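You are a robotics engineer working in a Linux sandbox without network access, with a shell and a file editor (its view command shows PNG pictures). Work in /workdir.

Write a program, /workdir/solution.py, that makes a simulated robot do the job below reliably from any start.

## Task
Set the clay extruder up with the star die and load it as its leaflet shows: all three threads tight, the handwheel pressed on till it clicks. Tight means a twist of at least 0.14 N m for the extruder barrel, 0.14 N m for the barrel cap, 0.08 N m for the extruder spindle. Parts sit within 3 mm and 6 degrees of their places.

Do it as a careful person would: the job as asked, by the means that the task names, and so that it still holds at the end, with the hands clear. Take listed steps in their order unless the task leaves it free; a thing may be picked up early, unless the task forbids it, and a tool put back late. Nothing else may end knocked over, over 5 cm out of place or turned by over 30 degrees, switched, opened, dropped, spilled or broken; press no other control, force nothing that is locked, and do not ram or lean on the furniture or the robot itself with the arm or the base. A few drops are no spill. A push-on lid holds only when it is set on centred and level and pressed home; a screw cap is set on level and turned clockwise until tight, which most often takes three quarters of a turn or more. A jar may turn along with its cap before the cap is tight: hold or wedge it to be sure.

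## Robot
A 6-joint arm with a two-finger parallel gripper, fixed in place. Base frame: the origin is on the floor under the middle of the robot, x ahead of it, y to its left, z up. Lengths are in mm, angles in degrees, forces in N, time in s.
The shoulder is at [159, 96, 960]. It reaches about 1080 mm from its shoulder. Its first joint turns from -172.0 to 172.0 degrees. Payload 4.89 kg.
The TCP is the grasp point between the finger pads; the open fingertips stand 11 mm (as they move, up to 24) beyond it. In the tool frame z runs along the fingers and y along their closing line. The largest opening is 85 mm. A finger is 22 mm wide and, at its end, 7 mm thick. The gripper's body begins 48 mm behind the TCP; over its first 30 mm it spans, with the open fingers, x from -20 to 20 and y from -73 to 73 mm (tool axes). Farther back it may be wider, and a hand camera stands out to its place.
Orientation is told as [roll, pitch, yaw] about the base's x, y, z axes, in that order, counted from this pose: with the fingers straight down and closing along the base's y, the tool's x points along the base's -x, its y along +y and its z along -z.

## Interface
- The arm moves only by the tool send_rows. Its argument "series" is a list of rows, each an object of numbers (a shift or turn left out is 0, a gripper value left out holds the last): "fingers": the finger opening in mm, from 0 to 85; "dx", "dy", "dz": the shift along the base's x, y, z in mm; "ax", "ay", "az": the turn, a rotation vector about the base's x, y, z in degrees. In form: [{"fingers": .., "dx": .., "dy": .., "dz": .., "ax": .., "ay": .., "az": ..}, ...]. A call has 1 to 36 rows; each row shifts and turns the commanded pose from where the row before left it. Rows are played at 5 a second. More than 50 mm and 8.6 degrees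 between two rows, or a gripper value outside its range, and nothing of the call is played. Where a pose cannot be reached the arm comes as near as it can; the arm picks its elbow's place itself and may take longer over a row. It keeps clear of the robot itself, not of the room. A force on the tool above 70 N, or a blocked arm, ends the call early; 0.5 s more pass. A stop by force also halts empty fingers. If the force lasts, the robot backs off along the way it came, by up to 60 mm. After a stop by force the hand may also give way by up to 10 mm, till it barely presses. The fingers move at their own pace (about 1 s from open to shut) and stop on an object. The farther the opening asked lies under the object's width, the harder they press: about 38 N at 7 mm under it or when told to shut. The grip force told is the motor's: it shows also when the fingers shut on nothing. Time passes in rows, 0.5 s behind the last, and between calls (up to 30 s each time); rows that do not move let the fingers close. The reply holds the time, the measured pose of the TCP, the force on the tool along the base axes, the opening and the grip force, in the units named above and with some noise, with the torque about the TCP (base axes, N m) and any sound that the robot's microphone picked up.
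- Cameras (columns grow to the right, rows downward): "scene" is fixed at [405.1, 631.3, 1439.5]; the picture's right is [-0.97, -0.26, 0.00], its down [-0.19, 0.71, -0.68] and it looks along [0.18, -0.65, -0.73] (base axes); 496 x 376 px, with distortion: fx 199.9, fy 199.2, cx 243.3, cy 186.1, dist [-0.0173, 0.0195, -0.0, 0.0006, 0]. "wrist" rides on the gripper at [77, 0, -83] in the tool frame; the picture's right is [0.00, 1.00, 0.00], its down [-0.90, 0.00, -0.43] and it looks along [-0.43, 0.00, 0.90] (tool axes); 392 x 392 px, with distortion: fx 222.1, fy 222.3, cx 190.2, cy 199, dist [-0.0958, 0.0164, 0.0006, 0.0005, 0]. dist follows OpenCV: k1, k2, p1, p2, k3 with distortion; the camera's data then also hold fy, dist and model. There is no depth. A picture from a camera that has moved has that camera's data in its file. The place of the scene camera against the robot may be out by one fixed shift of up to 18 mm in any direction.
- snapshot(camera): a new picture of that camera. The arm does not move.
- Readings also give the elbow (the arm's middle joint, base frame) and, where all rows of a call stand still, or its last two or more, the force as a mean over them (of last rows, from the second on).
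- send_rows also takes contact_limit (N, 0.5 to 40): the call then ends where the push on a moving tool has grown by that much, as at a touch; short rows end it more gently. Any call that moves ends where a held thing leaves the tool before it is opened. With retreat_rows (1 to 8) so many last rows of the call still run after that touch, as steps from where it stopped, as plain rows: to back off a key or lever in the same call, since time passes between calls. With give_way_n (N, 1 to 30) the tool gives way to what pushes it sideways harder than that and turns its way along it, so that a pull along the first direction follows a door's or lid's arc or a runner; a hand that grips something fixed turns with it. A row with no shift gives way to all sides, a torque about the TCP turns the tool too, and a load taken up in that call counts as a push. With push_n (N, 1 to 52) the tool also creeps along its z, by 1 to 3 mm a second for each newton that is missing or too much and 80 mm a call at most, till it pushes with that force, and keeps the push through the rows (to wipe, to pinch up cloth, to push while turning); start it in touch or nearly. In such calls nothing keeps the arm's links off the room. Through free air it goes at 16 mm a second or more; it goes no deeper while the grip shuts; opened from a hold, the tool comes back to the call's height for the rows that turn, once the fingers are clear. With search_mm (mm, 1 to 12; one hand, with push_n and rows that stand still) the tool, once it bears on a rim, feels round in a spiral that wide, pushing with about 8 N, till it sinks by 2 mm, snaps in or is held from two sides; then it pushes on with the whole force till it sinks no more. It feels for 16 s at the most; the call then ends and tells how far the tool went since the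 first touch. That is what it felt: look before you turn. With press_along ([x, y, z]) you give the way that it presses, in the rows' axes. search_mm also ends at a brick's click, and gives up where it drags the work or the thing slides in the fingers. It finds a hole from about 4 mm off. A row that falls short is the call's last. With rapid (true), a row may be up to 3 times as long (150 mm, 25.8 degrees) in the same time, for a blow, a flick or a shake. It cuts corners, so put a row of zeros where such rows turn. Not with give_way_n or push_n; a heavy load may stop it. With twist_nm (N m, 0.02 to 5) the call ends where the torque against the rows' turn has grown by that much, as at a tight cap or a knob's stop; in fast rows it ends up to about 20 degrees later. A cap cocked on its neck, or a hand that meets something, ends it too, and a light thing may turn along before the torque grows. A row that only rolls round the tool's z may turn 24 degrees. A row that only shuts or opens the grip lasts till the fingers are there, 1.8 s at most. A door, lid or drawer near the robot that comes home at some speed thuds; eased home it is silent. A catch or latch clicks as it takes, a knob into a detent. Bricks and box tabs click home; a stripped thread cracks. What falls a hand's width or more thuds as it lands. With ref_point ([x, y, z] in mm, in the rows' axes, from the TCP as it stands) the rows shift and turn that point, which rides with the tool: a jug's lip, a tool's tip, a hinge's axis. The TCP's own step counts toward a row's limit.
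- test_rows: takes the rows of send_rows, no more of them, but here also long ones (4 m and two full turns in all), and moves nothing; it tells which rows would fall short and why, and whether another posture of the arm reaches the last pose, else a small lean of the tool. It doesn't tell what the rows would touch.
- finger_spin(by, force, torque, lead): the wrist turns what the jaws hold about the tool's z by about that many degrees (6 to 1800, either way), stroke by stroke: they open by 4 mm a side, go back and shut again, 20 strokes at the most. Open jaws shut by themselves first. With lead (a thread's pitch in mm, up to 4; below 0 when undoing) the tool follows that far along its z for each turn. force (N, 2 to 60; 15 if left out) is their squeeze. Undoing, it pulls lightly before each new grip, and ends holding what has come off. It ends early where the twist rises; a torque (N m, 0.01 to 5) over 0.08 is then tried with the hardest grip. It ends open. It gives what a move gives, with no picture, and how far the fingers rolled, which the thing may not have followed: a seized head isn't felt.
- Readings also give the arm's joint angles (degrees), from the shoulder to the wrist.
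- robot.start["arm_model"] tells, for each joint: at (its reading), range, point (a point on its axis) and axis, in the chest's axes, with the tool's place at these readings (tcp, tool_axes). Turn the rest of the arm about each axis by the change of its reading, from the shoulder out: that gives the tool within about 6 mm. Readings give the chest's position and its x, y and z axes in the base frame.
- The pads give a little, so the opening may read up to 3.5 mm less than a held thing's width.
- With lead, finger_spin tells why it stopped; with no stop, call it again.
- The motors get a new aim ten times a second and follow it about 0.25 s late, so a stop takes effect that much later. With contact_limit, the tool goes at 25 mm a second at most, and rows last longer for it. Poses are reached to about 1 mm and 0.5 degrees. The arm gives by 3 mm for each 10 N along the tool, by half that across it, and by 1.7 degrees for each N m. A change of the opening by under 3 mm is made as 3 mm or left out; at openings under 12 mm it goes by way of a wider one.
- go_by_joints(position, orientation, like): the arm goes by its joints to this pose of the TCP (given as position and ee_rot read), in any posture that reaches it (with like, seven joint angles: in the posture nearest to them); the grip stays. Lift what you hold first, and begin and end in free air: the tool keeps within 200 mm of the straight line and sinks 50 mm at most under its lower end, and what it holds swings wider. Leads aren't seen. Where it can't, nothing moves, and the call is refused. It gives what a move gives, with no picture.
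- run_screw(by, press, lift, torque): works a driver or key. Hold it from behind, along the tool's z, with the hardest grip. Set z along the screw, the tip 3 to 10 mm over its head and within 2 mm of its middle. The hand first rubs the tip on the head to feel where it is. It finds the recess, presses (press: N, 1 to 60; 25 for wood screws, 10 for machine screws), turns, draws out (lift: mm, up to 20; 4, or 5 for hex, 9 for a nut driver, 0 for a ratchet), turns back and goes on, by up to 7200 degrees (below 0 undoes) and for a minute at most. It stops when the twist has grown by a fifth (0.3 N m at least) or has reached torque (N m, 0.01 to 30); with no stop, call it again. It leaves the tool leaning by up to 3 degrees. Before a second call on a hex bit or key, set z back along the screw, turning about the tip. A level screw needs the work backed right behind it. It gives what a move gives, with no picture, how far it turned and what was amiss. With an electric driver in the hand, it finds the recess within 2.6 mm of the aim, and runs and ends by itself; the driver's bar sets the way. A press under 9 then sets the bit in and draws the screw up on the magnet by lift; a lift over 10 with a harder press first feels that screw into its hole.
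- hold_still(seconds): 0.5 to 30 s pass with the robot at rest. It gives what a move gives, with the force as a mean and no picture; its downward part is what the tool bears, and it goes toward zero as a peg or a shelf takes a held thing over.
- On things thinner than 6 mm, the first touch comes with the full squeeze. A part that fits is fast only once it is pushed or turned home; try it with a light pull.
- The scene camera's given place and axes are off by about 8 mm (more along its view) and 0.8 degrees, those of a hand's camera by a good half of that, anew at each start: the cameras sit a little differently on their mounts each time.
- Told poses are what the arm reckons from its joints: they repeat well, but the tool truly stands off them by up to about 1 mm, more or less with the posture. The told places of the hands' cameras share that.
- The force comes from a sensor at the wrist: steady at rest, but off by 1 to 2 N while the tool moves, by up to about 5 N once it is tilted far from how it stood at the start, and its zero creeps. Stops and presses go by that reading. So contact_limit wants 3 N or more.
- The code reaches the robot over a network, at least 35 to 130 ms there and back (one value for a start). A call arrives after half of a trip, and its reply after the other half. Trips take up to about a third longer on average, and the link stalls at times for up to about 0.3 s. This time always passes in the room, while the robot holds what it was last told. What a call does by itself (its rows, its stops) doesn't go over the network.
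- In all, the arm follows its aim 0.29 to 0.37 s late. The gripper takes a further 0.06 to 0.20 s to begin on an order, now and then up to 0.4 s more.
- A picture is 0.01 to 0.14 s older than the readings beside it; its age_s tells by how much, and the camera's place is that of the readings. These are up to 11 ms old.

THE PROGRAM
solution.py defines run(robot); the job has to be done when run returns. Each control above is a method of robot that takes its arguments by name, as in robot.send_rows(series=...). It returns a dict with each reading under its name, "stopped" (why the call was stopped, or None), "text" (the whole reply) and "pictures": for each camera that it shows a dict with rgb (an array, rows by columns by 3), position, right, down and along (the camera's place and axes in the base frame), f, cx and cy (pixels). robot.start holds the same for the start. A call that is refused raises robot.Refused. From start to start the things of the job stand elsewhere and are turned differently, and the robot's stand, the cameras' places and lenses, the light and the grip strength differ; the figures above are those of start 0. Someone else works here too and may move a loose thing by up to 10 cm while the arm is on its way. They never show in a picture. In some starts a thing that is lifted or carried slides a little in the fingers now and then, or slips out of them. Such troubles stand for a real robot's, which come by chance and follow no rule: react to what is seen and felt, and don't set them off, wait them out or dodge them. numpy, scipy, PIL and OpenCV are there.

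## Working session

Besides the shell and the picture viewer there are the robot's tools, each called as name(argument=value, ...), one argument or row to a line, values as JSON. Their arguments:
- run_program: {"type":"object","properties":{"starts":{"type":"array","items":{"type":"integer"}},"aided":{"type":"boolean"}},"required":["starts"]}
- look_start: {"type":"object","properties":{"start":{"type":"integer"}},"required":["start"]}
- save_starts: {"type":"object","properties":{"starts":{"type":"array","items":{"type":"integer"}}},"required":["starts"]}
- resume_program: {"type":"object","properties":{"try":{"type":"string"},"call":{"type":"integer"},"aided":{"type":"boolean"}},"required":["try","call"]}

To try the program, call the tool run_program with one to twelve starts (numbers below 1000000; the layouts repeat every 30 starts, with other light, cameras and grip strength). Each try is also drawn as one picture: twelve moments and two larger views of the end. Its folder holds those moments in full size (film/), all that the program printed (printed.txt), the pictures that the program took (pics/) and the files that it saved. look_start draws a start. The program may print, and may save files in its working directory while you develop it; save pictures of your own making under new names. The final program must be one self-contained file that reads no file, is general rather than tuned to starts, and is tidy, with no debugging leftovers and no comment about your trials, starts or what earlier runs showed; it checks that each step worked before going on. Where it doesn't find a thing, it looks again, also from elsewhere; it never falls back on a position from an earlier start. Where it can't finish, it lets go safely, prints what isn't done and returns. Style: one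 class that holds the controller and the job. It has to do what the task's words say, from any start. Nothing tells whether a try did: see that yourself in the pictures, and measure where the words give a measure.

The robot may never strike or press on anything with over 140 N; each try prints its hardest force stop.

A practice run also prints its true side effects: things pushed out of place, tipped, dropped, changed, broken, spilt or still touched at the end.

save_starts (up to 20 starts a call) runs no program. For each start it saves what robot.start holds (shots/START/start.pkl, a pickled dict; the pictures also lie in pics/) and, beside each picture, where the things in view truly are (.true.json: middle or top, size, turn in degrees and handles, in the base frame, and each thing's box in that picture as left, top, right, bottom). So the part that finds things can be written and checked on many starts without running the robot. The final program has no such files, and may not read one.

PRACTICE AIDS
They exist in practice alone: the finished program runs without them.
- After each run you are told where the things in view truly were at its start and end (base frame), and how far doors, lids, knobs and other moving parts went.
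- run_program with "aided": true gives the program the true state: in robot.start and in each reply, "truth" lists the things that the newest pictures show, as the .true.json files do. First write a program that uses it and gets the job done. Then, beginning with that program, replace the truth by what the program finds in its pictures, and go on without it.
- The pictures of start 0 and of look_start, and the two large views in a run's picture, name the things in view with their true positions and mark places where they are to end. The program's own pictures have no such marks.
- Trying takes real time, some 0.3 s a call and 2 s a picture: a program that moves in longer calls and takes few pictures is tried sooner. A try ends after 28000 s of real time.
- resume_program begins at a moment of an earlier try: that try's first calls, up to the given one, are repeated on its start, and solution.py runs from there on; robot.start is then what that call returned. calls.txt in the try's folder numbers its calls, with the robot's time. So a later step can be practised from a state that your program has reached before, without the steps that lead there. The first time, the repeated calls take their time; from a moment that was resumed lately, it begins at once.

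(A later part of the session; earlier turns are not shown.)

run_program(
  starts=[90,93,96,97,99,102,105,107,110,112,114,117],
  aided=true,
)

```text
start 90: the program ran to its end; ended at 1746 s after 592 calls; force stops 0; side effects: none; picture: runs/032_start90/film.png
truly, at the start (base frame, mm): star die middle [530.0, 135.0, 746.0], turned 60.0 degrees; nylon seal middle [760.0, 329.0, 744.0], turned 124.0 degrees; pink clay log middle [687.0, 229.0, 748.0], turned 117.0 degrees; yellow clay log middle [626.0, 260.0, 748.0], turned -90.0 degrees; teal clay log middle [731.0, 199.0, 748.0], turned -142.0 degrees; white piston middle [962.0, 121.0, 747.0], turned -86.0 degrees; extruder barrel middle [818.0, 141.0, 760.0], turned -94.0 degrees; barrel cap middle [558.0, 240.0, 750.0], turned 177.0 degrees; extruder spindle middle [619.0, 60.0, 753.0], turned 103.0 degrees; red handwheel middle [909.0, 75.0, 750.0], turned 156.0 degrees; wooden tray middle [546.0, 447.0, 752.0], turned -45.0 degrees; clay tub strip middle [355.0, 390.0, 755.0], turned -45.0 degrees; red lid middle [354.0, 286.0, 746.0], turned -45.0 degrees; purple lid middle [302.0, 337.0, 746.0], turned -45.0 degrees; green lid middle [405.0, 234.0, 746.0], turned -45.0 degrees; hair die middle [663.0, 359.0, 746.0], turned -45.0 degrees
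truly, at the end (base frame, mm): extruder barrel middle [698.0, 132.0, 835.0], turned -135.0 degrees; barrel cap middle [698.0, 132.0, 880.0], turned -163.0 degrees; extruder spindle middle [698.0, 132.0, 906.0], turned 56.0 degrees; red handwheel middle [698.0, 132.0, 939.0], turned 15.0 degrees; spindle block middle [810.0, 27.0, 758.0], turned -44.0 degrees; ribbon die middle [747.0, 274.0, 746.0], turned -45.0 degrees; hair die middle [663.0, 359.0, 746.0], turned -45.0 degrees; extruder leaflet middle [955.0, 344.0, 873.0], turned -46.0 degrees; green lid middle [405.0, 234.0, 746.0], turned -45.0 degrees
Trouble: the die slipped out of the fingers.
Trouble: the seal slipped out of the fingers.
Trouble: the barrel slipped out of the fingers.
Trouble: the barrel slipped out of the fingers.
Trouble: the barrel slipped out of the fingers.
Trouble: the teal log slipped out of the fingers.
Trouble: the piston slipped out of the fingers.
Trouble: the spindle slipped out of the fingers.
Trouble: the handwheel slipped out of the fingers.
The extruder is set up and loaded.
real 2122s calls 592

start 93: the program ran to its end; ended at 3445 s after 1181 calls; force stops 0; side effects: none; picture: runs/032_start93/film.png
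truly, at the start (base frame, mm): star die middle [948.0, -23.0, 746.0], turned 149.0 degrees; nylon seal middle [770.0, 152.0, 744.0], turned -49.0 degrees; pink clay log middle [699.0, -114.0, 748.0], turned 27.0 degrees; yellow clay log middle [965.0, -177.0, 748.0], turned 8.0 degrees; teal clay log middle [636.0, 138.0, 748.0], turned 56.0 degrees; white piston middle [843.0, -170.0, 747.0], turned 17.0 degrees; extruder barrel middle [700.0, 91.0, 760.0], turned 72.0 degrees; barrel cap middle [811.0, -227.0, 750.0], turned -53.0 degrees; extruder spindle middle [603.0, 35.0, 753.0], turned 39.0 degrees; red handwheel middle [1019.0, -49.0, 750.0], turned -21.0 degrees; green lid middle [476.0, 93.0, 746.0], turned -45.0 degrees; red lid middle [424.0, 144.0, 746.0], turned -45.0 degrees; hair die middle [733.0, 217.0, 746.0], turned -45.0 degrees; purple lid middle [373.0, 196.0, 746.0], turned -45.0 degrees; clay tub strip middle [426.0, 249.0, 755.0], turned -45.0 degrees; ribbon die middle [818.0, 132.0, 746.0], turned -45.0 degrees
truly, at the end (base frame, mm): nylon seal middle [770.0, 152.0, 744.0], turned -49.0 degrees; pink clay log middle [699.0, -114.0, 748.0], turned 27.0 degrees; yellow clay log middle [965.0, -177.0, 748.0], turned 8.0 degrees; teal clay log middle [636.0, 138.0, 748.0], turned 56.0 degrees; white piston middle [843.0, -170.0, 747.0], turned 17.0 degrees; extruder barrel middle [700.0, 91.0, 760.0], turned 72.0 degrees; barrel cap middle [811.0, -227.0, 750.0], turned -53.0 degrees; extruder spindle middle [603.0, 35.0, 753.0], turned 39.0 degrees; red handwheel middle [1019.0, -49.0, 750.0], turned -21.0 degrees; extruder leaflet middle [1016.0, 228.0, 873.0], turned -45.0 degrees; ribbon die middle [818.0, 132.0, 746.0], turned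 -45.0 degrees; spindle block middle [882.0, -109.0, 758.0], turned -44.0 degrees; hair die middle [733.0, 217.0, 746.0], turned -45.0 degrees
Trouble: the die slipped out of the fingers.
Trouble: the die slipped out of the fingers.
Trouble: the die could not be taken from above.
Trouble: the die could not be taken from above.
Trouble: the die slipped out of the fingers.
 nudge die
Trouble: the die could not be taken from above.
Trouble: the die could not be taken from above.
Trouble: the die slipped out of the fingers.
Not done: fitting the die, the seal, the barrel, the pink log, the yellow log, the teal log, the piston, the cap, the spindle, the handwheel.
real 3288s calls 1181

start 96: the program ran to its end; ended at 1669 s after 590 calls; force stops 0; side effects: none; picture: runs/032_start96/film.png
truly, at the start (base frame, mm): star die middle [591.0, 261.0, 746.0], turned 90.0 degrees; nylon seal middle [742.0, 271.0, 744.0], turned 39.0 degrees; pink clay log middle [620.0, -51.0, 748.0], turned -29.0 degrees; yellow clay log middle [731.0, -112.0, 748.0], turned -155.0 degrees; teal clay log middle [670.0, -64.0, 748.0], turned -56.0 degrees; white piston middle [556.0, -5.0, 747.0], turned 136.0 degrees; extruder barrel middle [737.0, 162.0, 760.0], turned -16.0 degrees; barrel cap middle [534.0, 61.0, 750.0], turned 135.0 degrees; extruder spindle middle [509.0, 194.0, 753.0], turned 92.0 degrees; red handwheel middle [627.0, 37.0, 750.0], turned -50.0 degrees; ribbon die middle [677.0, 274.0, 746.0], turned -45.0 degrees; hair die middle [592.0, 359.0, 746.0], turned -45.0 degrees; green lid middle [334.0, 234.0, 746.0], turned -45.0 degrees; spindle block middle [740.0, 33.0, 758.0], turned -45.0 degrees; wooden tray middle [475.0, 447.0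, 752.0], turned -45.0 degrees; clay tub strip middle [284.0, 390.0, 755.0], turned -45.0 degrees
truly, at the end (base frame, mm): nylon seal middle [627.0, 132.0, 807.0], turned 62.0 degrees; pink clay log middle [627.0, 132.0, 819.0], turned -8.0 degrees; yellow clay log middle [628.0, 132.0, 835.0], turned 115.0 degrees; teal clay log middle [627.0, 132.0, 851.0], turned -2.0 degrees; extruder barrel middle [627.0, 132.0, 835.0], turned 148.0 degrees; barrel cap middle [627.0, 132.0, 880.0], turned -173.0 degrees; extruder spindle middle [627.0, 132.0, 906.0], turned -125.0 degrees; red handwheel middle [627.0, 132.0, 939.0], turned -165.0 degrees; spindle block middle [740.0, 33.0, 758.0], turned -45.0 degrees; ribbon die middle [677.0, 274.0, 746.0], turned -45.0 degrees; hair die middle [592.0, 359.0, 746.0], turned -45.0 degrees; extruder leaflet middle [908.0, 330.0, 873.0], turned -46.0 degrees
Trouble: the seal slipped out of the fingers.
Trouble: the barrel slipped out of the fingers.
Trouble: the pink log slipped out of the fingers.
Trouble: the yellow log slipped out of the fingers.
 nudge yellow log
 nudge yellow log
Trouble: the teal log slipped out of the fingers.
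Trouble: the piston slipped out of the fingers.
Trouble: the cap slipped out of the fingers.
Trouble: the handwheel slipped out of the fingers.
The extruder is set up and loaded.
real 1677s calls 590

start 97: the program ran to its end; ended at 951 s after 368 calls; force stops 0; side effects: press teal on the floor; picture: runs/032_start97/film.png
truly, at the start (base frame, mm): star die middle [870.0, 102.0, 746.0], turned -135.0 degrees; nylon seal middle [627.0, 164.0, 744.0], turned 1.0 degrees; pink clay log middle [674.0, 35.0, 748.0], turned -51.0 degrees; yellow clay log middle [782.0, -151.0, 748.0], turned 87.0 degrees; teal clay log middle [542.0, 116.0, 748.0], turned -104.0 degrees; white piston middle [622.0, 9.0, 747.0], turned -108.0 degrees; extruder barrel middle [971.0, 88.0, 760.0], turned -105.0 degrees; barrel cap middle [777.0, 123.0, 750.0], turned 7.0 degrees; extruder spindle middle [887.0, -73.0, 753.0], turned 101.0 degrees; red handwheel middle [727.0, -37.0, 750.0], turned -54.0 degrees
truly, at the end (base frame, mm): yellow clay log middle [733.0, 97.0, 835.0], turned 123.0 degrees; white piston middle [622.0, 9.0, 747.0], turned -108.0 degrees; extruder barrel middle [733.0, 97.0, 835.0], turned 120.0 degrees; barrel cap middle [777.0, 123.0, 750.0], turned 7.0 degrees; extruder spindle middle [887.0, -73.0, 753.0], turned 101.0 degrees; red handwheel middle [727.0, -37.0, 750.0], turned -54.0 degrees; spindle block middle [846.0, -2.0, 758.0], turned -45.0 degrees; extruder leaflet middle [1001.0, 308.0, 873.0], turned -45.0 degrees; ribbon die middle [783.0, 239.0, 746.0], turned -45.0 degrees; hair die middle [698.0, 323.0, 746.0], turned -45.0 degrees
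Trouble: the die slipped out of the fingers.
Trouble: the seal slipped out of the fingers.
Trouble: the barrel slipped out of the fingers.
Trouble: the yellow log slipped out of the fingers.
Trouble: the teal log slipped out of the fingers.
Trouble: the teal log is nowhere to be seen.
'lost teal log last truth [-202. -206. -732.]'
real 1109s calls 368

start 99: the program ran to its end; ended at 499 s after 182 calls; force stops 0; side effects: press seal on the floor; picture: runs/032_start99/film.png
truly, at the start (base frame, mm): star die middle [806.0, 279.0, 746.0], turned -138.0 degrees; nylon seal middle [828.0, -20.0, 744.0], turned 144.0 degrees; pink clay log middle [768.0, 23.0, 748.0], turned 65.0 degrees; yellow clay log middle [677.0, 149.0, 748.0], turned -21.0 degrees; teal clay log middle [691.0, -3.0, 748.0], turned -46.0 degrees; white piston middle [656.0, 99.0, 747.0], turned 91.0 degrees; extruder barrel middle [891.0, 116.0, 760.0], turned -3.0 degrees; barrel cap middle [905.0, -129.0, 750.0], turned 82.0 degrees; extruder spindle middle [1032.0, 51.0, 753.0], turned 55.0 degrees; red handwheel middle [930.0, 199.0, 750.0], turned -166.0 degrees
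truly, at the end (base frame, mm): star die middle [804.0, 97.0, 799.0], turned -98.0 degrees; pink clay log middle [768.0, 23.0, 748.0], turned 65.0 degrees; yellow clay log middle [677.0, 149.0, 748.0], turned -21.0 degrees; teal clay log middle [691.0, -3.0, 748.0], turned -46.0 degrees; white piston middle [656.0, 99.0, 747.0], turned 91.0 degrees; extruder barrel middle [891.0, 116.0, 760.0], turned -3.0 degrees; barrel cap middle [905.0, -129.0, 750.0], turned 82.0 degrees; extruder spindle middle [1032.0, 51.0, 753.0], turned 55.0 degrees; red handwheel middle [930.0, 199.0, 750.0], turned -166.0 degrees; spindle block middle [917.0, -2.0, 758.0], turned -45.0 degrees; ribbon die middle [853.0, 239.0, 746.0], turned -45.0 degrees; extruder leaflet middle [1049.0, 313.0, 873.0], turned -41.0 degrees; hair die middle [768.0, 323.0, 746.0], turned -45.0 degrees
Trouble: the die slipped out of the fingers.
Trouble: the seal slipped out of the fingers.
Trouble: the seal slipped out of the fingers.
'lost seal last truth [ -82.  409. -726.]'
real 674s calls 182

start 102: the program ran to its end; ended at 1008 s after 421 calls; force stops 0; side effects: press cap on the floor; picture: runs/032_start102/film.png
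truly, at the start (base frame, mm): star die middle [212.0, 559.0, 746.0], turned -51.0 degrees; nylon seal middle [279.0, 396.0, 744.0], turned 169.0 degrees; pink clay log middle [418.0, 622.0, 748.0], turned 108.0 degrees; yellow clay log middle [624.0, 375.0, 748.0], turned -29.0 degrees; teal clay log middle [323.0, 570.0, 748.0], turned -143.0 degrees; white piston middle [628.0, 461.0, 747.0], turned -24.0 degrees; extruder barrel middle [446.0, 537.0, 760.0], turned -12.0 degrees; barrel cap middle [375.0, 362.0, 750.0], turned -136.0 degrees; extruder spindle middle [460.0, 419.0, 753.0], turned -31.0 degrees; red handwheel middle [574.0, 599.0, 750.0], turned 111.0 degrees; green lid middle [121.0, 352.0, 746.0], turned 0.0 degrees; ribbon die middle [335.0, 622.0, 746.0], turned 0.0 degrees; hair die middle [215.0, 622.0, 746.0], turned 0.0 degrees; spindle block middle [550.0, 497.0, 758.0], turned 0.0 degrees; red lid middle [48.0, 352.0, 746.0], turned 0.0 degrees
truly, at the end (base frame, mm): white piston middle [400.0, 487.0, 866.0], turned 8.0 degrees; extruder barrel middle [400.0, 487.0, 835.0], turned -143.0 degrees; extruder spindle middle [460.0, 419.0, 753.0], turned -31.0 degrees; red handwheel middle [574.0, 599.0, 750.0], turned 111.0 degrees; spindle block middle [550.0, 497.0, 758.0], turned 0.0 degrees; extruder leaflet middle [416.0, 809.0, 873.0], turned 2.0 degrees; ribbon die middle [335.0, 622.0, 746.0], turned 0.0 degrees; hair die middle [215.0, 622.0, 746.0], turned 0.0 degrees
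Trouble: the seal slipped out of the fingers.
Trouble: the barrel slipped out of the fingers.
Trouble: the barrel does not go in.
Trouble: the teal log slipped out of the fingers.
Trouble: the piston slipped out of the fingers.
Trouble: the piston does not sit right.
Trouble: the fingers did not close on the piston.
Trouble: the fingers did not close on the piston.
Trouble: the fingers did not close on the piston.
Trouble: the cap slipped out of the fingers.
Trouble: the cap is nowhere to be seen.
'lost cap last truth [  39.   15. -730.]'
real 1039s calls 421

start 105: the program ran to its end; ended at 2054 s after 789 calls; force stops 0; side effects: none; picture: runs/032_start105/film.png
truly, at the start (base frame, mm): star die middle [733.0, 210.0, 746.0], turned -14.0 degrees; nylon seal middle [864.0, 166.0, 744.0], turned 119.0 degrees; pink clay log middle [653.0, -10.0, 748.0], turned -21.0 degrees; yellow clay log middle [624.0, 225.0, 748.0], turned -79.0 degrees; teal clay log middle [581.0, 55.0, 748.0], turned 161.0 degrees; white piston middle [626.0, -80.0, 747.0], turned -28.0 degrees; extruder barrel middle [912.0, 92.0, 760.0], turned 33.0 degrees; barrel cap middle [411.0, 151.0, 750.0], turned 24.0 degrees; extruder spindle middle [494.0, 170.0, 753.0], turned 100.0 degrees; red handwheel middle [702.0, -126.0, 750.0], turned 15.0 degrees; hair die middle [592.0, 359.0, 746.0], turned -45.0 degrees; ribbon die middle [677.0, 274.0, 746.0], turned -45.0 degrees; wooden tray middle [475.0, 447.0, 752.0], turned -45.0 degrees; green lid middle [334.0, 234.0, 746.0], turned -45.0 degrees; red lid middle [283.0, 286.0, 746.0], turned -45.0 degrees; clay tub strip middle [284.0, 390.0, 755.0], turned -45.0 degrees
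truly, at the end (base frame, mm): yellow clay log middle [627.0, 133.0, 835.0], turned 83.0 degrees; extruder barrel middle [627.0, 132.0, 835.0], turned 128.0 degrees; barrel cap middle [627.0, 132.0, 880.0], turned -106.0 degrees; extruder spindle middle [627.0, 132.0, 906.0], turned -79.0 degrees; red handwheel middle [627.0, 132.0, 939.0], turned -104.0 degrees; spindle block middle [759.0, 32.0, 758.0], turned -44.0 degrees; ribbon die middle [677.0, 274.0, 746.0], turned -45.0 degrees; hair die middle [592.0, 359.0, 746.0], turned -45.0 degrees; extruder leaflet middle [895.0, 344.0, 873.0], turned -45.0 degrees; green lid middle [334.0, 234.0, 746.0], turned -45.0 degrees
Trouble: the seal slipped out of the fingers.
Trouble: the barrel slipped out of the fingers.
Trouble: the barrel has been moved.
Trouble: the pink log slipped out of the fingers.
Trouble: the yellow log slipped out of the fingers.
Trouble: the teal log slipped out of the fingers.
Trouble: the piston slipped out of the fingers.
Trouble: the cap slipped out of the fingers.
Trouble: the spindle slipped out of the fingers.
 nudge handwheel
Trouble: the handwheel slipped out of the fingers.
The extruder is set up and loaded.
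real 2142s calls 789

start 107: the program ran to its end; ended at 891 s after 338 calls; force stops 0; side effects: press pink on the floor; picture: runs/032_start107/film.png
truly, at the start (base frame, mm): star die middle [577.0, 11.0, 746.0], turned -142.0 degrees; nylon seal middle [538.0, 64.0, 744.0], turned -82.0 degrees; pink clay log middle [608.0, -47.0, 748.0], turned -48.0 degrees; yellow clay log middle [755.0, -223.0, 748.0], turned -38.0 degrees; teal clay log middle [641.0, 24.0, 748.0], turned 3.0 degrees; white piston middle [670.0, 107.0, 747.0], turned 51.0 degrees; extruder barrel middle [910.0, -128.0, 760.0], turned -36.0 degrees; barrel cap middle [832.0, 108.0, 750.0], turned -95.0 degrees; extruder spindle middle [942.0, -32.0, 753.0], turned 103.0 degrees; red handwheel middle [915.0, 74.0, 750.0], turned 173.0 degrees; red lid middle [389.0, 180.0, 746.0], turned -45.0 degrees; green lid middle [441.0, 128.0, 746.0], turned -45.0 degrees; clay tub strip middle [390.0, 284.0, 755.0], turned -45.0 degrees; purple lid middle [337.0, 231.0, 746.0], turned -45.0 degrees; blue lid middle [286.0, 283.0, 746.0], turned -45.0 degrees; wooden tray middle [581.0, 341.0, 752.0], turned -45.0 degrees
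truly, at the end (base frame, mm): nylon seal middle [733.0, 26.0, 808.0], turned -43.0 degrees; teal clay log middle [641.0, 24.0, 748.0], turned 3.0 degrees; white piston middle [670.0, 107.0, 747.0], turned 51.0 degrees; extruder barrel middle [733.0, 26.0, 835.0], turned 61.0 degrees; barrel cap middle [832.0, 108.0, 750.0], turned -95.0 degrees; extruder spindle middle [1022.0, -13.0, 753.0], turned 13.0 degrees; red handwheel middle [915.0, 75.0, 750.0], turned 173.0 degrees; spindle block middle [839.0, -69.0, 758.0], turned -46.0 degrees; extruder leaflet middle [993.0, 215.0, 873.0], turned -43.0 degrees; ribbon die middle [783.0, 168.0, 746.0], turned -45.0 degrees; hair die middle [698.0, 252.0, 746.0], turned -45.0 degrees
Trouble: the die slipped out of the fingers.
Trouble: the seal slipped out of the fingers.
Trouble: the barrel slipped out of the fingers.
Trouble: the pink log slipped out of the fingers.
Trouble: the pink log is nowhere to be seen.
'lost pink log last truth [-525. -633. -729.]'
real 1075s calls 338

start 110: the program ran to its end; ended at 2379 s after 895 calls; force stops 0; side effects: none; picture: runs/032_start110/film.png
truly, at the start (base frame, mm): star die middle [600.0, 182.0, 746.0], turned -148.0 degrees; nylon seal middle [931.0, 240.0, 744.0], turned -152.0 degrees; pink clay log middle [680.0, 304.0, 748.0], turned 106.0 degrees; yellow clay log middle [632.0, 100.0, 748.0], turned -17.0 degrees; teal clay log middle [792.0, 442.0, 748.0], turned 130.0 degrees; white piston middle [857.0, -79.0, 747.0], turned 9.0 degrees; extruder barrel middle [765.0, 93.0, 760.0], turned 147.0 degrees; barrel cap middle [933.0, 154.0, 750.0], turned -38.0 degrees; extruder spindle middle [675.0, 207.0, 753.0], turned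 -81.0 degrees; red handwheel middle [846.0, 20.0, 750.0], turned 134.0 degrees; green lid middle [511.0, 269.0, 746.0], turned -45.0 degrees; red lid middle [460.0, 321.0, 746.0], turned -45.0 degrees; purple lid middle [408.0, 373.0, 746.0], turned -45.0 degrees; clay tub strip middle [461.0, 426.0, 755.0], turned -45.0 degrees; blue lid middle [356.0, 424.0, 746.0], turned -45.0 degrees
truly, at the end (base frame, mm): nylon seal middle [804.0, 168.0, 807.0], turned 91.0 degrees; pink clay log middle [804.0, 168.0, 819.0], turned 72.0 degrees; yellow clay log middle [804.0, 167.0, 835.0], turned -96.0 degrees; extruder barrel middle [804.0, 168.0, 835.0], turned -4.0 degrees; barrel cap middle [804.0, 168.0, 880.0], turned 136.0 degrees; extruder spindle middle [804.0, 168.0, 906.0], turned -177.0 degrees; red handwheel middle [804.0, 168.0, 939.0], turned 13.0 degrees; spindle block middle [917.0, 69.0, 758.0], turned -45.0 degrees; ribbon die middle [854.0, 309.0, 746.0], turned -45.0 degrees; hair die middle [769.0, 394.0, 746.0], turned -45.0 degrees; extruder leaflet middle [1074.0, 383.0, 873.0], turned -45.0 degrees; green lid middle [511.0, 269.0, 746.0], turned -45.0 degrees
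Trouble: the die slipped out of the fingers.
Trouble: the die slipped out of the fingers.
Trouble: the seal slipped out of the fingers.
Trouble: the barrel does not go in.
Trouble: the pink log slipped out of the fingers.
 nudge pink log
 nudge pink log
 nudge pink log
 nudge pink log
 nudge pink log
 nudge pink log
Trouble: the pink log could not be taken from above.
Trouble: the yellow log slipped out of the fingers.
Trouble: the teal log slipped out of the fingers.
Trouble: the fingers did not close on the teal log.
Trouble: the piston slipped out of the fingers.
Trouble: the piston slipped out of the fingers.
Trouble: the cap slipped out of the fingers.
Trouble: the spindle slipped out of the fingers.
The extruder is set up and loaded.
real 2488s calls 895

start 112: the program ran to its end; ended at 1083 s after 428 calls; force stops 0; side effects: none; picture: runs/032_start112/film.png
truly, at the start (base frame, mm): star die middle [564.0, 222.0, 746.0], turned 74.0 degrees; nylon seal middle [866.0, 254.0, 744.0], turned -159.0 degrees; pink clay log middle [560.0, 439.0, 748.0], turned -25.0 degrees; yellow clay log middle [532.0, 532.0, 748.0], turned -59.0 degrees; teal clay log middle [593.0, 326.0, 748.0], turned -170.0 degrees; white piston middle [504.0, 458.0, 747.0], turned -58.0 degrees; extruder barrel middle [692.0, 440.0, 760.0], turned -20.0 degrees; barrel cap middle [833.0, 540.0, 750.0], turned 8.0 degrees; extruder spindle middle [724.0, 569.0, 753.0], turned 73.0 degrees; red handwheel middle [743.0, 310.0, 750.0], turned -1.0 degrees
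truly, at the end (base frame, mm): nylon seal middle [650.0, 387.0, 807.0], turned -135.0 degrees; white piston middle [651.0, 387.0, 881.0], turned -29.0 degrees; extruder barrel middle [650.0, 387.0, 835.0], turned -119.0 degrees; barrel cap middle [833.0, 540.0, 750.0], turned 8.0 degrees; extruder spindle middle [724.0, 569.0, 753.0], turned 73.0 degrees; red handwheel middle [743.0, 310.0, 750.0], turned -1.0 degrees; spindle block middle [800.0, 397.0, 758.0], turned 0.0 degrees; ribbon die middle [585.0, 522.0, 746.0], turned 0.0 degrees; hair die middle [465.0, 522.0, 746.0], turned 0.0 degrees; extruder leaflet middle [648.0, 730.0, 873.0], turned -1.0 degrees; green lid middle [371.0, 252.0, 746.0], turned 0.0 degrees
Trouble: the die slipped out of the fingers.
Trouble: the seal slipped out of the fingers.
Trouble: the barrel slipped out of the fingers.
Trouble: the pink log slipped out of the fingers.
Trouble: the yellow log slipped out of the fingers.
Trouble: the teal log slipped out of the fingers.
Trouble: the piston slipped out of the fingers.
Trouble: the fingers did not close on the piston.
Trouble: the piston does not sit right.
Trouble: the fingers did not close on the piston.
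Trouble: the fingers did not close on the piston.
Trouble: the piston does not sit right.
Trouble: the fingers did not close on the piston.
Trouble: the piston does not sit right.
Not done: fitting the piston, the cap, the spindle, the handwheel.
real 1145s calls 428

start 114: the program ran to its end; ended at 2079 s after 755 calls; force stops 0; side effects: none; picture: runs/032_start114/film.png
truly, at the start (base frame, mm): star die middle [653.0, 152.0, 746.0], turned -59.0 degrees; nylon seal middle [1012.0, -5.0, 744.0], turned -141.0 degrees; pink clay log middle [931.0, -85.0, 748.0], turned -33.0 degrees; yellow clay log middle [794.0, 205.0, 748.0], turned 29.0 degrees; teal clay log middle [725.0, 197.0, 748.0], turned -89.0 degrees; white piston middle [1014.0, 107.0, 747.0], turned 133.0 degrees; extruder barrel middle [746.0, 47.0, 760.0], turned -32.0 degrees; barrel cap middle [1080.0, 42.0, 750.0], turned 100.0 degrees; extruder spindle middle [871.0, 24.0, 753.0], turned -149.0 degrees; red handwheel middle [913.0, 120.0, 750.0], turned 54.0 degrees; blue lid middle [356.0, 354.0, 746.0], turned -45.0 degrees; purple lid middle [408.0, 302.0, 746.0], turned -45.0 degrees; clay tub strip middle [461.0, 355.0, 755.0], turned -45.0 degrees; red lid middle [460.0, 250.0, 746.0], turned -45.0 degrees; tea towel middle [445.0, 589.0, 756.0], its own corners [[422.0, 620.0, 741.0], [422.0, 485.0, 757.0], [490.0, 500.0, 741.0], [433.0, 696.0, 742.0]], 29% lying open; green lid middle [511.0, 199.0, 746.0], turned -45.0 degrees
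truly, at the end (base frame, mm): nylon seal middle [804.0, 97.0, 807.0], turned 56.0 degrees; extruder barrel middle [804.0, 97.0, 835.0], turned -177.0 degrees; barrel cap middle [804.0, 97.0, 880.0], turned -40.0 degrees; extruder spindle middle [804.0, 97.0, 906.0], turned 85.0 degrees; red handwheel middle [804.0, 97.0, 939.0], turned 14.0 degrees; spindle block middle [911.0, -13.0, 758.0], turned -36.0 degrees; ribbon die middle [853.0, 238.0, 746.0], turned -45.0 degrees; hair die middle [769.0, 323.0, 746.0], turned -45.0 degrees; extruder leaflet middle [1060.0, 295.0, 873.0], turned -39.0 degrees; green lid middle [511.0, 199.0, 746.0], turned -45.0 degrees
Trouble: the die does not go in.
Trouble: the seal slipped out of the fingers.
Trouble: the barrel slipped out of the fingers.
Trouble: the pink log slipped out of the fingers.
Trouble: the teal log slipped out of the fingers.
Trouble: the piston slipped out of the fingers.
Trouble: the cap slipped out of the fingers.
Trouble: the spindle slipped out of the fingers.
Trouble: the handwheel slipped out of the fingers.
The extruder is set up and loaded.
real 2045s calls 755

start 117: the program ran to its end; ended at 886 s after 297 calls; force stops 0; side effects: none; picture: runs/032_start117/film.png
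truly, at the start (base frame, mm): star die middle [663.0, 147.0, 746.0], turned -82.0 degrees; nylon seal middle [906.0, -39.0, 744.0], turned -74.0 degrees; pink clay log middle [497.0, 58.0, 748.0], turned 42.0 degrees; yellow clay log middle [829.0, 17.0, 748.0], turned -159.0 degrees; teal clay log middle [829.0, 135.0, 748.0], turned 133.0 degrees; white piston middle [789.0, -167.0, 747.0], turned 175.0 degrees; extruder barrel middle [956.0, -90.0, 760.0], turned 69.0 degrees; barrel cap middle [583.0, 67.0, 750.0], turned 86.0 degrees; extruder spindle middle [702.0, -165.0, 753.0], turned -66.0 degrees; red handwheel middle [801.0, 71.0, 750.0], turned 44.0 degrees; green lid middle [440.0, 128.0, 746.0], turned -45.0 degrees; red lid middle [389.0, 180.0, 746.0], turned -45.0 degrees
truly, at the end (base frame, mm): star die middle [902.0, -19.0, 746.0], turned -65.0 degrees; nylon seal middle [734.0, 26.0, 798.0], turned -109.0 degrees; pink clay log middle [497.0, 58.0, 748.0], turned 42.0 degrees; yellow clay log middle [829.0, 17.0, 748.0], turned -159.0 degrees; teal clay log middle [829.0, 135.0, 748.0], turned 133.0 degrees; white piston middle [789.0, -167.0, 747.0], turned 175.0 degrees; extruder barrel middle [956.0, -90.0, 760.0], turned 69.0 degrees; barrel cap middle [583.0, 67.0, 750.0], turned 86.0 degrees; extruder spindle middle [702.0, -165.0, 753.0], turned -66.0 degrees; red handwheel middle [801.0, 71.0, 750.0], turned 44.0 degrees; spindle block middle [846.0, -72.0, 758.0], turned -45.0 degrees; ribbon die middle [783.0, 168.0, 746.0], turned -45.0 degrees; hair die middle [698.0, 253.0, 746.0], turned -45.0 degrees; extruder leaflet middle [986.0, 221.0, 873.0], turned -45.0 degrees; green lid middle [440.0, 128.0, 746.0], turned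 -45.0 degrees
Trouble: the die slipped out of the fingers.
 nudge seal
Trouble: the fingers touched something on their way to the seal.
Trouble: the fingers touched something on their way to the seal.
Trouble: the fingers touched something on their way to the seal.
Trouble: the fingers touched something on their way to the seal.
Trouble: the fingers touched something on their way to the seal.
 nudge seal
Trouble: the seal slipped out of the fingers.
Trouble: the seal does not sit right.
Trouble: the die has been knocked out of place.
Not done: fitting the die, the seal, the barrel, the pink log, the yellow log, the teal log, the piston, the cap, the spindle, the handwheel.
real 1071s calls 297
```

```bash
cd /workdir; grep -v "^   #\|^  view" runs/032_start117/log.txt | cut -c1-170 | head -70
```

```text
== prepare die #0 t0 real 0
 calib [-7.91 -2.95  9.3 ] [-0.05  1.26 -0.78] block [148.3   5.8  18. ]
 feel 56.0 -0.40
  notice: seal err[0.2 6.6 0.5] ang0 dtilt0; yellow log err[-1.1  6.1  0. ] ang0 dtilt0; teal log err[-0.5  6.5  0. ] ang0 dtilt0; barrel err[-3.5  9.4  0.9] ang91 dtilt-
  notice: seal err[0.2 6.6 0.5] ang0 dtilt0; yellow log err[-1.1  6.1  0. ] ang0 dtilt0; teal log err[-0.5  6.5  0. ] ang0 dtilt0; barrel err[-3.5  9.4  0.9] ang91 dtilt-
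  notice: yellow log err[-1.1  6.1  0. ] ang0 dtilt0; teal log err[-0.5  6.5  0. ] ang0 dtilt0; barrel err[-4.6  5.6  0.9] ang90 dtilt-0; handwheel err[-7.2  7.9  0.5] an
  notice: die err[-10.7  -1.2   0.5] ang0 dtilt0; teal log err[-0.5  6.5  0. ] ang0 dtilt0; spindle err[-4.7 -7.7  0. ] ang0 dtilt-0; ribbon die err[-7.1 14.4  0.5] ang0 
  notice: yellow log err[-0.1  6.2  0. ] ang0 dtilt0; spindle err[-4.7 -7.7  0. ] ang0 dtilt-0
 survey touch -0.40 leaflet 40 220 215 -1 missing set()
== fit_next die #29 t61 real 88
  notice: yellow log err[-0.1  6.2  0. ] ang0 dtilt0; spindle err[-4.7 -7.7  0. ] ang0 dtilt-0
 located die at [-133.   39.    6.] err[ 1.  -1.5  0.5] ang0 dtilt0 tilt 0 score 0.60
  notice: yellow log err[-0.1  6.2  0. ] ang0 dtilt0; spindle err[-4.7 -7.7  0. ] ang0 dtilt-0
 grip die (28, 7, 3) lean 0 in [-0.35  0.   28.1 ] w 27.6
 lifted die err[ 0.9 -0.5  0.2] ang0 dtilt0
 hover die err[ 1.  -0.   0.2] ang0 dtilt0
 forced drop die
!! #45 die the die slipped out of the fingers
== fit_next die #46 t109 real 156
 feel 65.7 0.10
== fit_next seal #51 t123 real 169
  notice: yellow log err[-0.1  6.2  0. ] ang0 dtilt0; spindle err[-4.7 -7.7  0. ] ang0 dtilt-0
 located seal at [171.  70.   4.] err[ 0.6 -1.8  0.5] ang0 dtilt0 tilt 0 score 0.60
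 nudge seal
  notice: spindle err[-4.7 -5.2  0. ] ang1 dtilt-0
  notice: spindle err[-4.7 -5.2  0. ] ang1 dtilt-0
 located seal at [152.  94.   4.] err[ 0.  -0.2  0.5] ang0 dtilt0 tilt 0 score 0.60
  notice: spindle err[-4.7 -5.2  0. ] ang1 dtilt-0
!! #74 seal the fingers touched something on their way to the seal
== fit_next seal #75 t198 real 282
  notice: spindle err[-4.7 -7.1  0. ] ang1 dtilt-0; handwheel err[-5.7 -4.1  0.5] ang0 dtilt0
  notice: spindle err[-4.7 -7.1  0. ] ang1 dtilt-0; handwheel err[-5.7 -4.1  0.5] ang0 dtilt0
 located seal at [141. 116.   4.] err[ 0.3 -0.5  0.5] ang0 dtilt0 tilt 0 score 0.60
  notice: spindle err[-4.7 -7.1  0. ] ang1 dtilt-0
!! #90 seal the fingers touched something on their way to the seal
== fit_next seal #91 t247 real 333
  notice: piston err[-3.4 -7.3  0. ] ang0 dtilt0; spindle err[-4.7 -7.1  0. ] ang1 dtilt-0
  notice: spindle err[-4.7 -7.1  0. ] ang1 dtilt-0
 located seal at [141. 115.   5.] err[ 0.4 -0.6  0.5] ang0 dtilt0 tilt 0 score 0.60
  notice: spindle err[-4.7 -7.1  0. ] ang1 dtilt-0
!! #106 seal the fingers touched something on their way to the seal
== fit_next seal #107 t297 real 391
  notice: spindle err[-4.7 -7.1  0. ] ang1 dtilt-0
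  notice: spindle err[-4.7 -7.1  0. ] ang1 dtilt-0; hair die err[-0.2  9.2  0.5] ang0 dtilt0
  notice: yellow log err[-3.5  5.7  0. ] ang0 dtilt0; teal log err[-4.3  9.6  0. ] ang0 dtilt0; barrel err[-3.4  5.8  0.9] ang90 dtilt-0; handwheel err[-3.7  6.8  0.5] an
  notice: piston err[-3.2 -9.5  0. ] ang0 dtilt0; ribbon die err[-5.7 -3.6  0.5] ang0 dtilt0; hair die err[-3.7 -7.4  0.5] ang0 dtilt0
  notice: pink log err[6.4 2.1 0. ] ang0 dtilt0; yellow log err[1.6 6.  0. ] ang0 dtilt0; piston err[-3.2 -9.5  0. ] ang0 dtilt0; ribbon die err[-5.7 -3.6  0.5] ang0 dtil
  notice: pink log err[6.4 2.1 0. ] ang0 dtilt0; yellow log err[1.6 6.  0. ] ang0 dtilt0; hair die err[2.8 5.6 0.5] ang0 dtilt0; ribbon die err[-5.7 -3.6  0.5] ang0 dtilt
  notice: yellow log err[1.6 6.  0. ] ang0 dtilt0; hair die err[6.5 6.9 0.5] ang0 dtilt0
  notice: yellow log err[1.6 6.  0. ] ang0 dtilt0; teal log err[-2.2 -6.5  0. ] ang0 dtilt0; piston err[-3.2 -9.5  0. ] ang0 dtilt0; ribbon die err[-5.5 -4.8  0.5] ang0 d
  notice: teal log err[-2.2 -6.5  0. ] ang0 dtilt0; ribbon die err[-5.5 -4.8  0.5] ang0 dtilt0; hair die err[6.5 6.9 0.5] ang0 dtilt0
 located seal at [141. 116.   4.] err[ 0.5 -0.2  0.5] ang0 dtilt0 tilt 0 score 0.60
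  notice: teal log err[-2.2 -6.5  0. ] ang0 dtilt0; ribbon die err[-5.5 -4.8  0.5] ang0 dtilt0; hair die err[6.5 6.9 0.5] ang0 dtilt0
!! #139 seal the fingers touched something on their way to the seal
== fit_next seal #140 t405 real 530
  notice: piston err[-3.1 -8.3  0. ] ang0 dtilt0; ribbon die err[-6.4 -1.5  0.5] ang0 dtilt0; hair die err[-6.4 -3.9  0.5] ang0 dtilt0
  notice: teal log err[4.6 7.9 0. ] ang0 dtilt0; piston err[-3.1 -8.3  0. ] ang0 dtilt0; ribbon die err[ 5.4 10.2  0.5] ang0 dtilt0; hair die err[0.7 9.  0.5] ang0 dtilt0
  notice: teal log err[4.6 7.9 0. ] ang0 dtilt0; handwheel err[-1.1 -6.3  0.5] ang0 dtilt0; ribbon die err[ 5.4 10.2  0.5] ang0 dtilt0
  notice: hair die err[0.7 9.  0.5] ang0 dtilt0
  notice: seal err[-0.2  8.4 10. ] ang90 dtilt90; cap err[6.4 1.1 0. ] ang0 dtilt0
  notice: seal err[-0.2  8.4 10. ] ang90 dtilt90; cap err[6.4 1.1 0. ] ang0 dtilt0
  notice: seal err[-0.2  8.4 10. ] ang90 dtilt90; hair die err[5.7 7.7 0.5] ang0 dtilt0
  notice: hair die err[5.7 7.7 0.5] ang0 dtilt0
  notice: hair die err[5.7 7.7 0.5] ang0 dtilt0
 located seal at [141. 116.   4.] err[ 0.5 -0.2  0.5] ang0 dtilt0 tilt 0 score 0.60
  notice: hair die err[5.7 7.7 0.5] ang0 dtilt0
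!! #170 seal the fingers touched something on their way to the seal
== fit_next seal #171 t507 real 676
  notice: piston err[-3.  -9.5  0. ] ang0 dtilt0; ribbon die err[-5.7 -2.7  0.5] ang0 dtilt0; hair die err[-4.3 -6.4  0.5] ang0 dtilt0
  notice: ribbon die err[-5.7 -2.7  0.5] ang0 dtilt0; hair die err[-0.   9.2  0.5] ang0 dtilt0
```

```bash
cd /workdir; grep -v "^   #\|^  view\|notice" runs/032_start93/log.txt | cut -c1-150 | head -50
```

```text
== prepare die #0 t0 real 0
 calib [-0.24 -6.29 -9.63] [ 0.02  0.18 -0.07] block [149.6  10.1  18. ]
 feel 56.0 0.30
 survey touch 0.30 leaflet 6 248 215 -2 missing set()
== fit_next die #29 t62 real 105
 located die at [137. 117.   6.] err[ 0.9 -0.1  0.5] ang0 dtilt0 tilt 0 score 0.60
 grip die (28, 7, 3) lean -0 in [-0.1  0.  27.6] w 28.1
 lifted die err[ 0.7 -0.3  0.3] ang0 dtilt0
!! #41 die the die slipped out of the fingers
== fit_next die #42 t105 real 153
 located die at [118.  56.   6.] err[1.1 0.4 0.5] ang180 dtilt180 tilt 180 score 0.60
 grip die (28, 3, 3) lean 125 in [-4.2   0.   16.25] w 27.6
 lifted die err[0.  0.3 0.1] ang180 dtilt180
 forced drop die
!! #64 die the die slipped out of the fingers
== fit_next die #65 t172 real 230
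 located die at [ 94. 105.   6.] err[ 0.4 -0.6  0.5] ang180 dtilt180 tilt 180 score 0.60
 grip die (28, 3, 3) lean 125 in [-3.39 -0.   16.43] w 27.6
 lifted die err[ 0.3 -0.7 -0.6] ang180 dtilt180
 hover die err[ 1.   0.6 -0.3] ang90 dtilt-0
 located die at [ 46. 121.  14.] err[ 0.1 -0.4  0. ] ang89 dtilt-0 tilt 90 score 0.60
 grip die (28, 7, 3) lean 45 in [-1.42  0.   17.61] w 27.1
 lifted die err[-0.  -0.4  0.6] ang89 dtilt0
 hover die err[0.9 0.1 1.3] ang44 dtilt-0
 located die at [ 38. 119.   6.] err[ 0.4 -0.2  0.5] ang180 dtilt180 tilt 180 score 0.60
 grip die (28, 3, 3) lean 125 in [-3.6   0.   16.12] w 28.1
 lifted die err[ 0.9 -0.1 -0.3] ang180 dtilt180
 hover die err[-0.5  0.8 -0.1] ang90 dtilt0
 located die at [ 40. 120.  14.] err[0.5 0.1 0. ] ang90 dtilt-0 tilt 90 score 0.60
 grip die (28, 7, 3) lean 60 in [-0.34  0.   16.96] w 27.6
 lifted die err[ 0.6 -0.5  0.5] ang90 dtilt0
 hover die err[ 0.5 -0.3  1. ] ang75 dtilt-0
 located die at [ 35. 145.   6.] err[-0.  -0.4  0.5] ang180 dtilt180 tilt 180 score 0.60
 grip die (28, 3, 3) lean -128 in [ 4.25 -0.   16.35] w 27.6
 lifted die err[-0.1 -0.2  0.4] ang180 dtilt180
 hover die err[ 0.1  0.2 -0.4] ang90 dtilt-0
 located die at [ 41. 120.  14.] err[ 0.9 -0.7  0. ] ang90 dtilt-0 tilt 90 score 0.60
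 grip die (28, 7, 3) lean 45 in [-0.32 -0.   18.99] w 27.1
 lifted die err[ 0.4 -0.7 -0.3] ang90 dtilt0
 hover die err[ 0.7 -0.   1.2] ang34 dtilt-0
!! #208 die the die could not be taken from above
== fit_next die #209 t551 real 644
 located die at [ 37. 138.   7.] err[0.6 0.2 0.5] ang180 dtilt180 tilt 180 score 0.60
 grip die (28, 3, 3) lean -128 in [ 3.36  0.   16.76] w 27.6
 lifted die err[ 0.6 -0.   0.4] ang180 dtilt180
 hover die err[ 0.7  1.  -0.2] ang90 dtilt-0
 located die at [ 62. 120.  14.] err[ 1.2 -1.3 -0. ] ang90 dtilt-0 tilt 90 score 0.60
 grip die (28, 3, 3) lean 45 in [-4.61  0.   14.77] w 27.1
 lifted die err[ 0.8 -1.5  0.3] ang90 dtilt-0
 hover die err[ 1.2 -0.1  1.4] ang45 dtilt0
```

```bash
cd /workdir; awk '/located seal at \[152/{f=1} f{print} /!! #90/{exit}' runs/032_start117/log.txt | grep -v notice | cut -c1-190; echo; awk '/!! #170/{f=1} f{print}' runs/032_start117/log.txt | grep -v "notice\|^  view" | cut -c1-170 | tail -62
```

```text
 located seal at [152.  94.   4.] err[ 0.  -0.2  0.5] ang0 dtilt0 tilt 0 score 0.60
   #69 t184 {'n': 18} p[151.5  93.1  71.7] F[0.0, -0.2, 0.2] Tz0.0 w22.3 
   #70 t185 {'n': 1, 'fingers': 48.0} p[151.5  93.1  71.7] F[0.3, -0.4, 0.8] Tz0.0 w48.1 
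  view 23 #71 pick seal
   #72 t191 {'n': 5} p[151.6  93.1  49. ] F[0.4, -0.2, 0.6] Tz0.01 w48.1 
   #73 t192 {'n': 3} p[151.5  94.3  48.2] F[0.3, -0.3, 0.3] Tz0.0 w48.1 
   #74 t196 {'contact_limit': 6, 'n': 11} p[152.1  94.5  30. ] F[0.0, -0.6, 1.4] Tz0.02 w48.1 stopped in row 11: the force on the tool changed by as much as was asked; the commanded pose now
!! #74 seal the fingers touched something on their way to the seal
   #75 t198 {'n': 7} p[151.9  94.2  77.6] F[0.2, -0.2, 0.3] Tz0.0 w48.1 
== fit_next seal #75 t198 real 282
   #76 t203 {'n': 22} p[108.5 138.  204. ] F[0.3, -1.2, 0.5] Tz0.0 w48.1 
  view 24 #77 locate seal
   #78 t209 {'n': 12} p[134.9 188.4  54.7] F[-0.3, -0.4, 0.9] Tz0.01 w48.1 
  view 25 #79 locate seal
   #80 t219 {'n': 35} p[137.2  78.5 119.4] F[0.6, -0.3, 0.5] Tz-0.02 w48.1 
  view 26 #81 locate seal
   #82 t224 {'n': 20} p[139.5 123.  125.6] F[0.7, -2.3, -0.5] Tz0.05 w48.1 
  view 27 #83 locate seal
   #84 t230 {'n': 26} p[133.2 130.8 124.6] F[0.3, 0.0, -0.1] Tz-0.02 w48.1 
  view 28 #85 locate seal
 located seal at [141. 116.   4.] err[ 0.3 -0.5  0.5] ang0 dtilt0 tilt 0 score 0.60
   #86 t236 {'n': 14} p[141.4 115.5  70.7] F[0.3, -0.3, 0.6] Tz0.02 w48.1 
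   #87 t237 {'n': 1, 'fingers': 48.0} p[141.4 115.4  70.8] F[0.4, -0.2, 0.8] Tz0.01 w48.1 
  view 29 #88 pick seal
   #89 t242 {'n': 5} p[141.6 115.4  47.5] F[0.2, -0.4, 1.0] Tz0.0 w48.1 
   #90 t245 {'contact_limit': 6, 'n': 11} p[141.9 115.8  31.2] F[0.1, 0.2, 2.3] Tz-0.01 w47.6 stopped in row 10: the force on the tool changed by as much as was asked; the commanded pose now
!! #90 seal the fingers touched something on their way to the seal

 forced drop seal
   #236 t718 {'n': 1, 'fingers': 18.0} p[ 99.6 105.   87.9] F[1.0, -0.7, 0.4] Tz-0.02 w17.7 
!! #236 seal the seal slipped out of the fingers
   #237 t720 {'n': 8} p[ 99.1 104.8 139.4] F[0.8, -0.6, 0.5] Tz-0.01 w17.7 
== fit_next seal #237 t720 real 909
   #238 t725 {'n': 20} p[ 40.4 121.1 203.2] F[1.1, -2.3, 0.2] Tz-0.01 w17.7 
   #240 t734 {'n': 26} p[-56.4 -79.1 203.6] F[1.3, -0.2, 0.8] Tz0.0 w17.7 
   #242 t740 {'n': 14} p[159.7 -48.3 203.2] F[0.8, -0.8, 0.9] Tz-0.05 w17.7 
   #244 t746 {'n': 12} p[106.6 163.3 203.4] F[1.1, -2.0, 0.8] Tz-0.05 w17.7 
   #246 t751 {'n': 12} p[-125.9  179.8  203.2] F[1.8, -1.3, 0.5] Tz-0.09 w17.7 
   #248 t757 {'n': 13} p[-353.3  330.5  203.1] F[1.4, -2.3, 0.9] Tz-0.03 w17.7 
   #250 t764 {'n': 19} p[-342.7  -56.6  203.1] F[1.0, -1.0, 1.0] Tz-0.04 w17.7 
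   #252 t771 {'n': 24} p[171.  184.6 203.3] F[0.7, -1.4, 0.7] Tz0.03 w17.7 
   #254 t776 {'n': 11} p[ 23.  136.3  73.8] F[1.1, -1.0, 0.9] Tz0.0 w17.7 
   #256 t782 {'n': 7} p[ 58.3 121.  110.9] F[0.6, -0.2, 0.5] Tz0.0 w17.7 
   #258 t790 {'n': 36} p[109.1 145.7 124.6] F[1.1, -2.4, 0.5] Tz0.02 w17.7 
   #259 t792 {'n': 4} p[108.9 145.7 126. ] F[1.2, -2.9, 0.5] Tz0.04 w17.7 
   #261 t798 {'n': 26} p[107.7 133.6 125.8] F[0.6, -0.2, 0.0] Tz0.01 w17.7 
 located seal at [112. 139.   4.] err[0.1 0.4 0.5] ang0 dtilt0 tilt 0 score 0.60
   #263 t804 {'n': 15} p[112.7 138.8  71.7] F[0.7, -0.8, 1.1] Tz0.0 w17.7 
   #264 t805 {'n': 1, 'fingers': 48.0} p[112.7 138.8  71.7] F[0.5, -1.1, 0.7] Tz0.0 w48.3 
   #266 t811 {'n': 5} p[112.4 139.1  47.7] F[1.0, -1.0, 1.1] Tz0.01 w48.3 
   #267 t814 {'contact_limit': 6, 'n': 11} p[111.8 138.4  26.6] F[1.2, -0.6, 1.0] Tz0.0 w48.3 
   #268 t816 {'n': 1, 'fingers': 18.0} p[111.9 138.5  26.7] F[0.8, -0.8, 1.3] Tz0.01 w27.6 
 grip seal (28, 6, 2.5) lean -0 in [-0.39 -0.   26.7 ] w 27.6
   #269 t819 {'contact_limit': 15, 'n': 10} p[112.  138.5  70.9] F[0.9, -1.2, 0.7] Tz-0.01 w27.6 
 lifted seal err[ 0.2  0.3 -0.3] ang0 dtilt0
   #271 t823 {'n': 14} p[ -0.   -0.6 113.1] F[1.3, -1.3, 1.0] Tz0.0 w27.6 
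   #272 t824 {'n': 4} p[-0.2 -0.5 98.2] F[0.6, -1.1, 1.0] Tz-0.01 w27.6 
 hover seal err[ 0.1 -0.4 -0. ] ang0 dtilt0
   #274 t828 {'contact_limit': 4, 'n': 14} p[-0.1 -0.7 89.5] F[0.6, -1.1, 1.3] Tz0.01 w27.6 
   #275 t831 {'push_n': 8, 'n': 10} p[-0.3 -0.2 79.9] F[-1.8, 1.3, 5.6] Tz0.1 w27.6 
 set in seal foot 53.2
   #276 t833 {'n': 1, 'fingers': 41.6} p[-0.3 -0.2 79.8] F[0.8, -1.0, 1.3] Tz0.0 w41.6 
   #277 t834 {'n': 5} p[  0.4  -0.3 100.9] F[0.7, -1.0, 0.6] Tz0.0 w41.6 
   #278 t836 {'n': 4} p[  0.3  -0.4 112.2] F[0.5, -1.1, 1.0] Tz-0.01 w41.6 
   #279 t838 {'n': 5} p[  0.   -0.4 113.9] F[0.7, -1.0, 0.5] Tz-0.02 w41.6 
   #280 t839 {'n': 1, 'fingers': 12.0} p[  0.1  -0.3 113.9] F[1.0, -1.1, 1.0] Tz-0.01 w11.5 
   #281 t845 {'contact_limit': 4, 'n': 24} p[ 0.1 -0.3 92.1] F[1.1, -1.1, 1.6] Tz0.01 w11.5 
   #282 t846 {'push_n': 6, 'n': 4} p[ 0.3 -0.2 87.9] F[1.1, -1.1, 1.3] Tz0.0 w11.5 
 feel 72 -8.30
   #283 t848 {'n': 5} p[  0.1  -0.5 115.2] F[0.9, -0.6, 1.0] Tz0.0 w11.5 
!! #283 seal the seal does not sit right
   #284 t850 {'n': 8} p[  0.   -0.4 164.8] F[0.5, -1.2, 0.9] Tz-0.01 w11.5 
== fit_next seal #284 t850 real 1049
   #285 t852 {'n': 6} p[ -0.7   0.5 128.9] F[1.2, -0.9, 1.3] Tz0.0 w11.5 
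   #286 t854 {'n': 1, 'fingers': 12.0} p[ -0.6   0.6 129. ] F[1.0, -0.8, 1.3] Tz0.01 w11.5 
   #287 t862 {'contact_limit': 4, 'n': 36} p[-0.5  0.3 92.8] F[0.6, -0.9, 1.6] Tz0.01 w11.5 
   #288 t863 {'contact_limit': 4, 'n': 3} p[-0.3  0.3 92.2] F[0.5, -0.8, 1.1] Tz0.0 w11.5 
   #289 t865 {'push_n': 6, 'n': 4} p[-0.5  0.3 88.3] F[0.9, -0.9, 1.4] Tz0.01 w11.5 
 feel 72 -7.90
   #290 t867 {'n': 7} p[ -0.4   0.5 129.1] F[0.9, -1.0, 0.7] Tz0.0 w11.5 
   #291 t869 {'n': 5} p[ -0.5  -0.7 108.6] F[0.9, -1.1, 1.7] Tz0.0 w11.5 
   #292 t870 {'n': 1, 'fingers': 12.0} p[ -0.5  -0.7 108.7] F[1.1, -1.0, 1.8] Tz0.01 w11.5 
   #293 t876 {'contact_limit': 4, 'n': 25} p[ 0.2 -0.6 86.2] F[0.6, -0.4, 4.3] Tz0.01 w11.5 
   #294 t877 {'push_n': 6, 'n': 4} p[ 0.2 -0.6 86.2] F[0.0, -0.3, 6.4] Tz0.0 w11.5 
 feel 65.7 -3.70
   #295 t879 {'n': 5} p[ -0.1  -0.7 107.6] F[0.7, -0.7, 0.7] Tz-0.01 w11.5 
!! #295 seal the die has been knocked out of place
== withdraw die #295 t879 real 1068
   #296 t881 {'n': 8} p[  0.   -0.8 158. ] F[0.9, -0.4, 0.8] Tz0.0 w11.5 
   #297 t886 {'n': 18} p[ -0.3  -0.7 309.6] F[0.3, -0.9, 0.8] Tz-0.01 w11.5 
```

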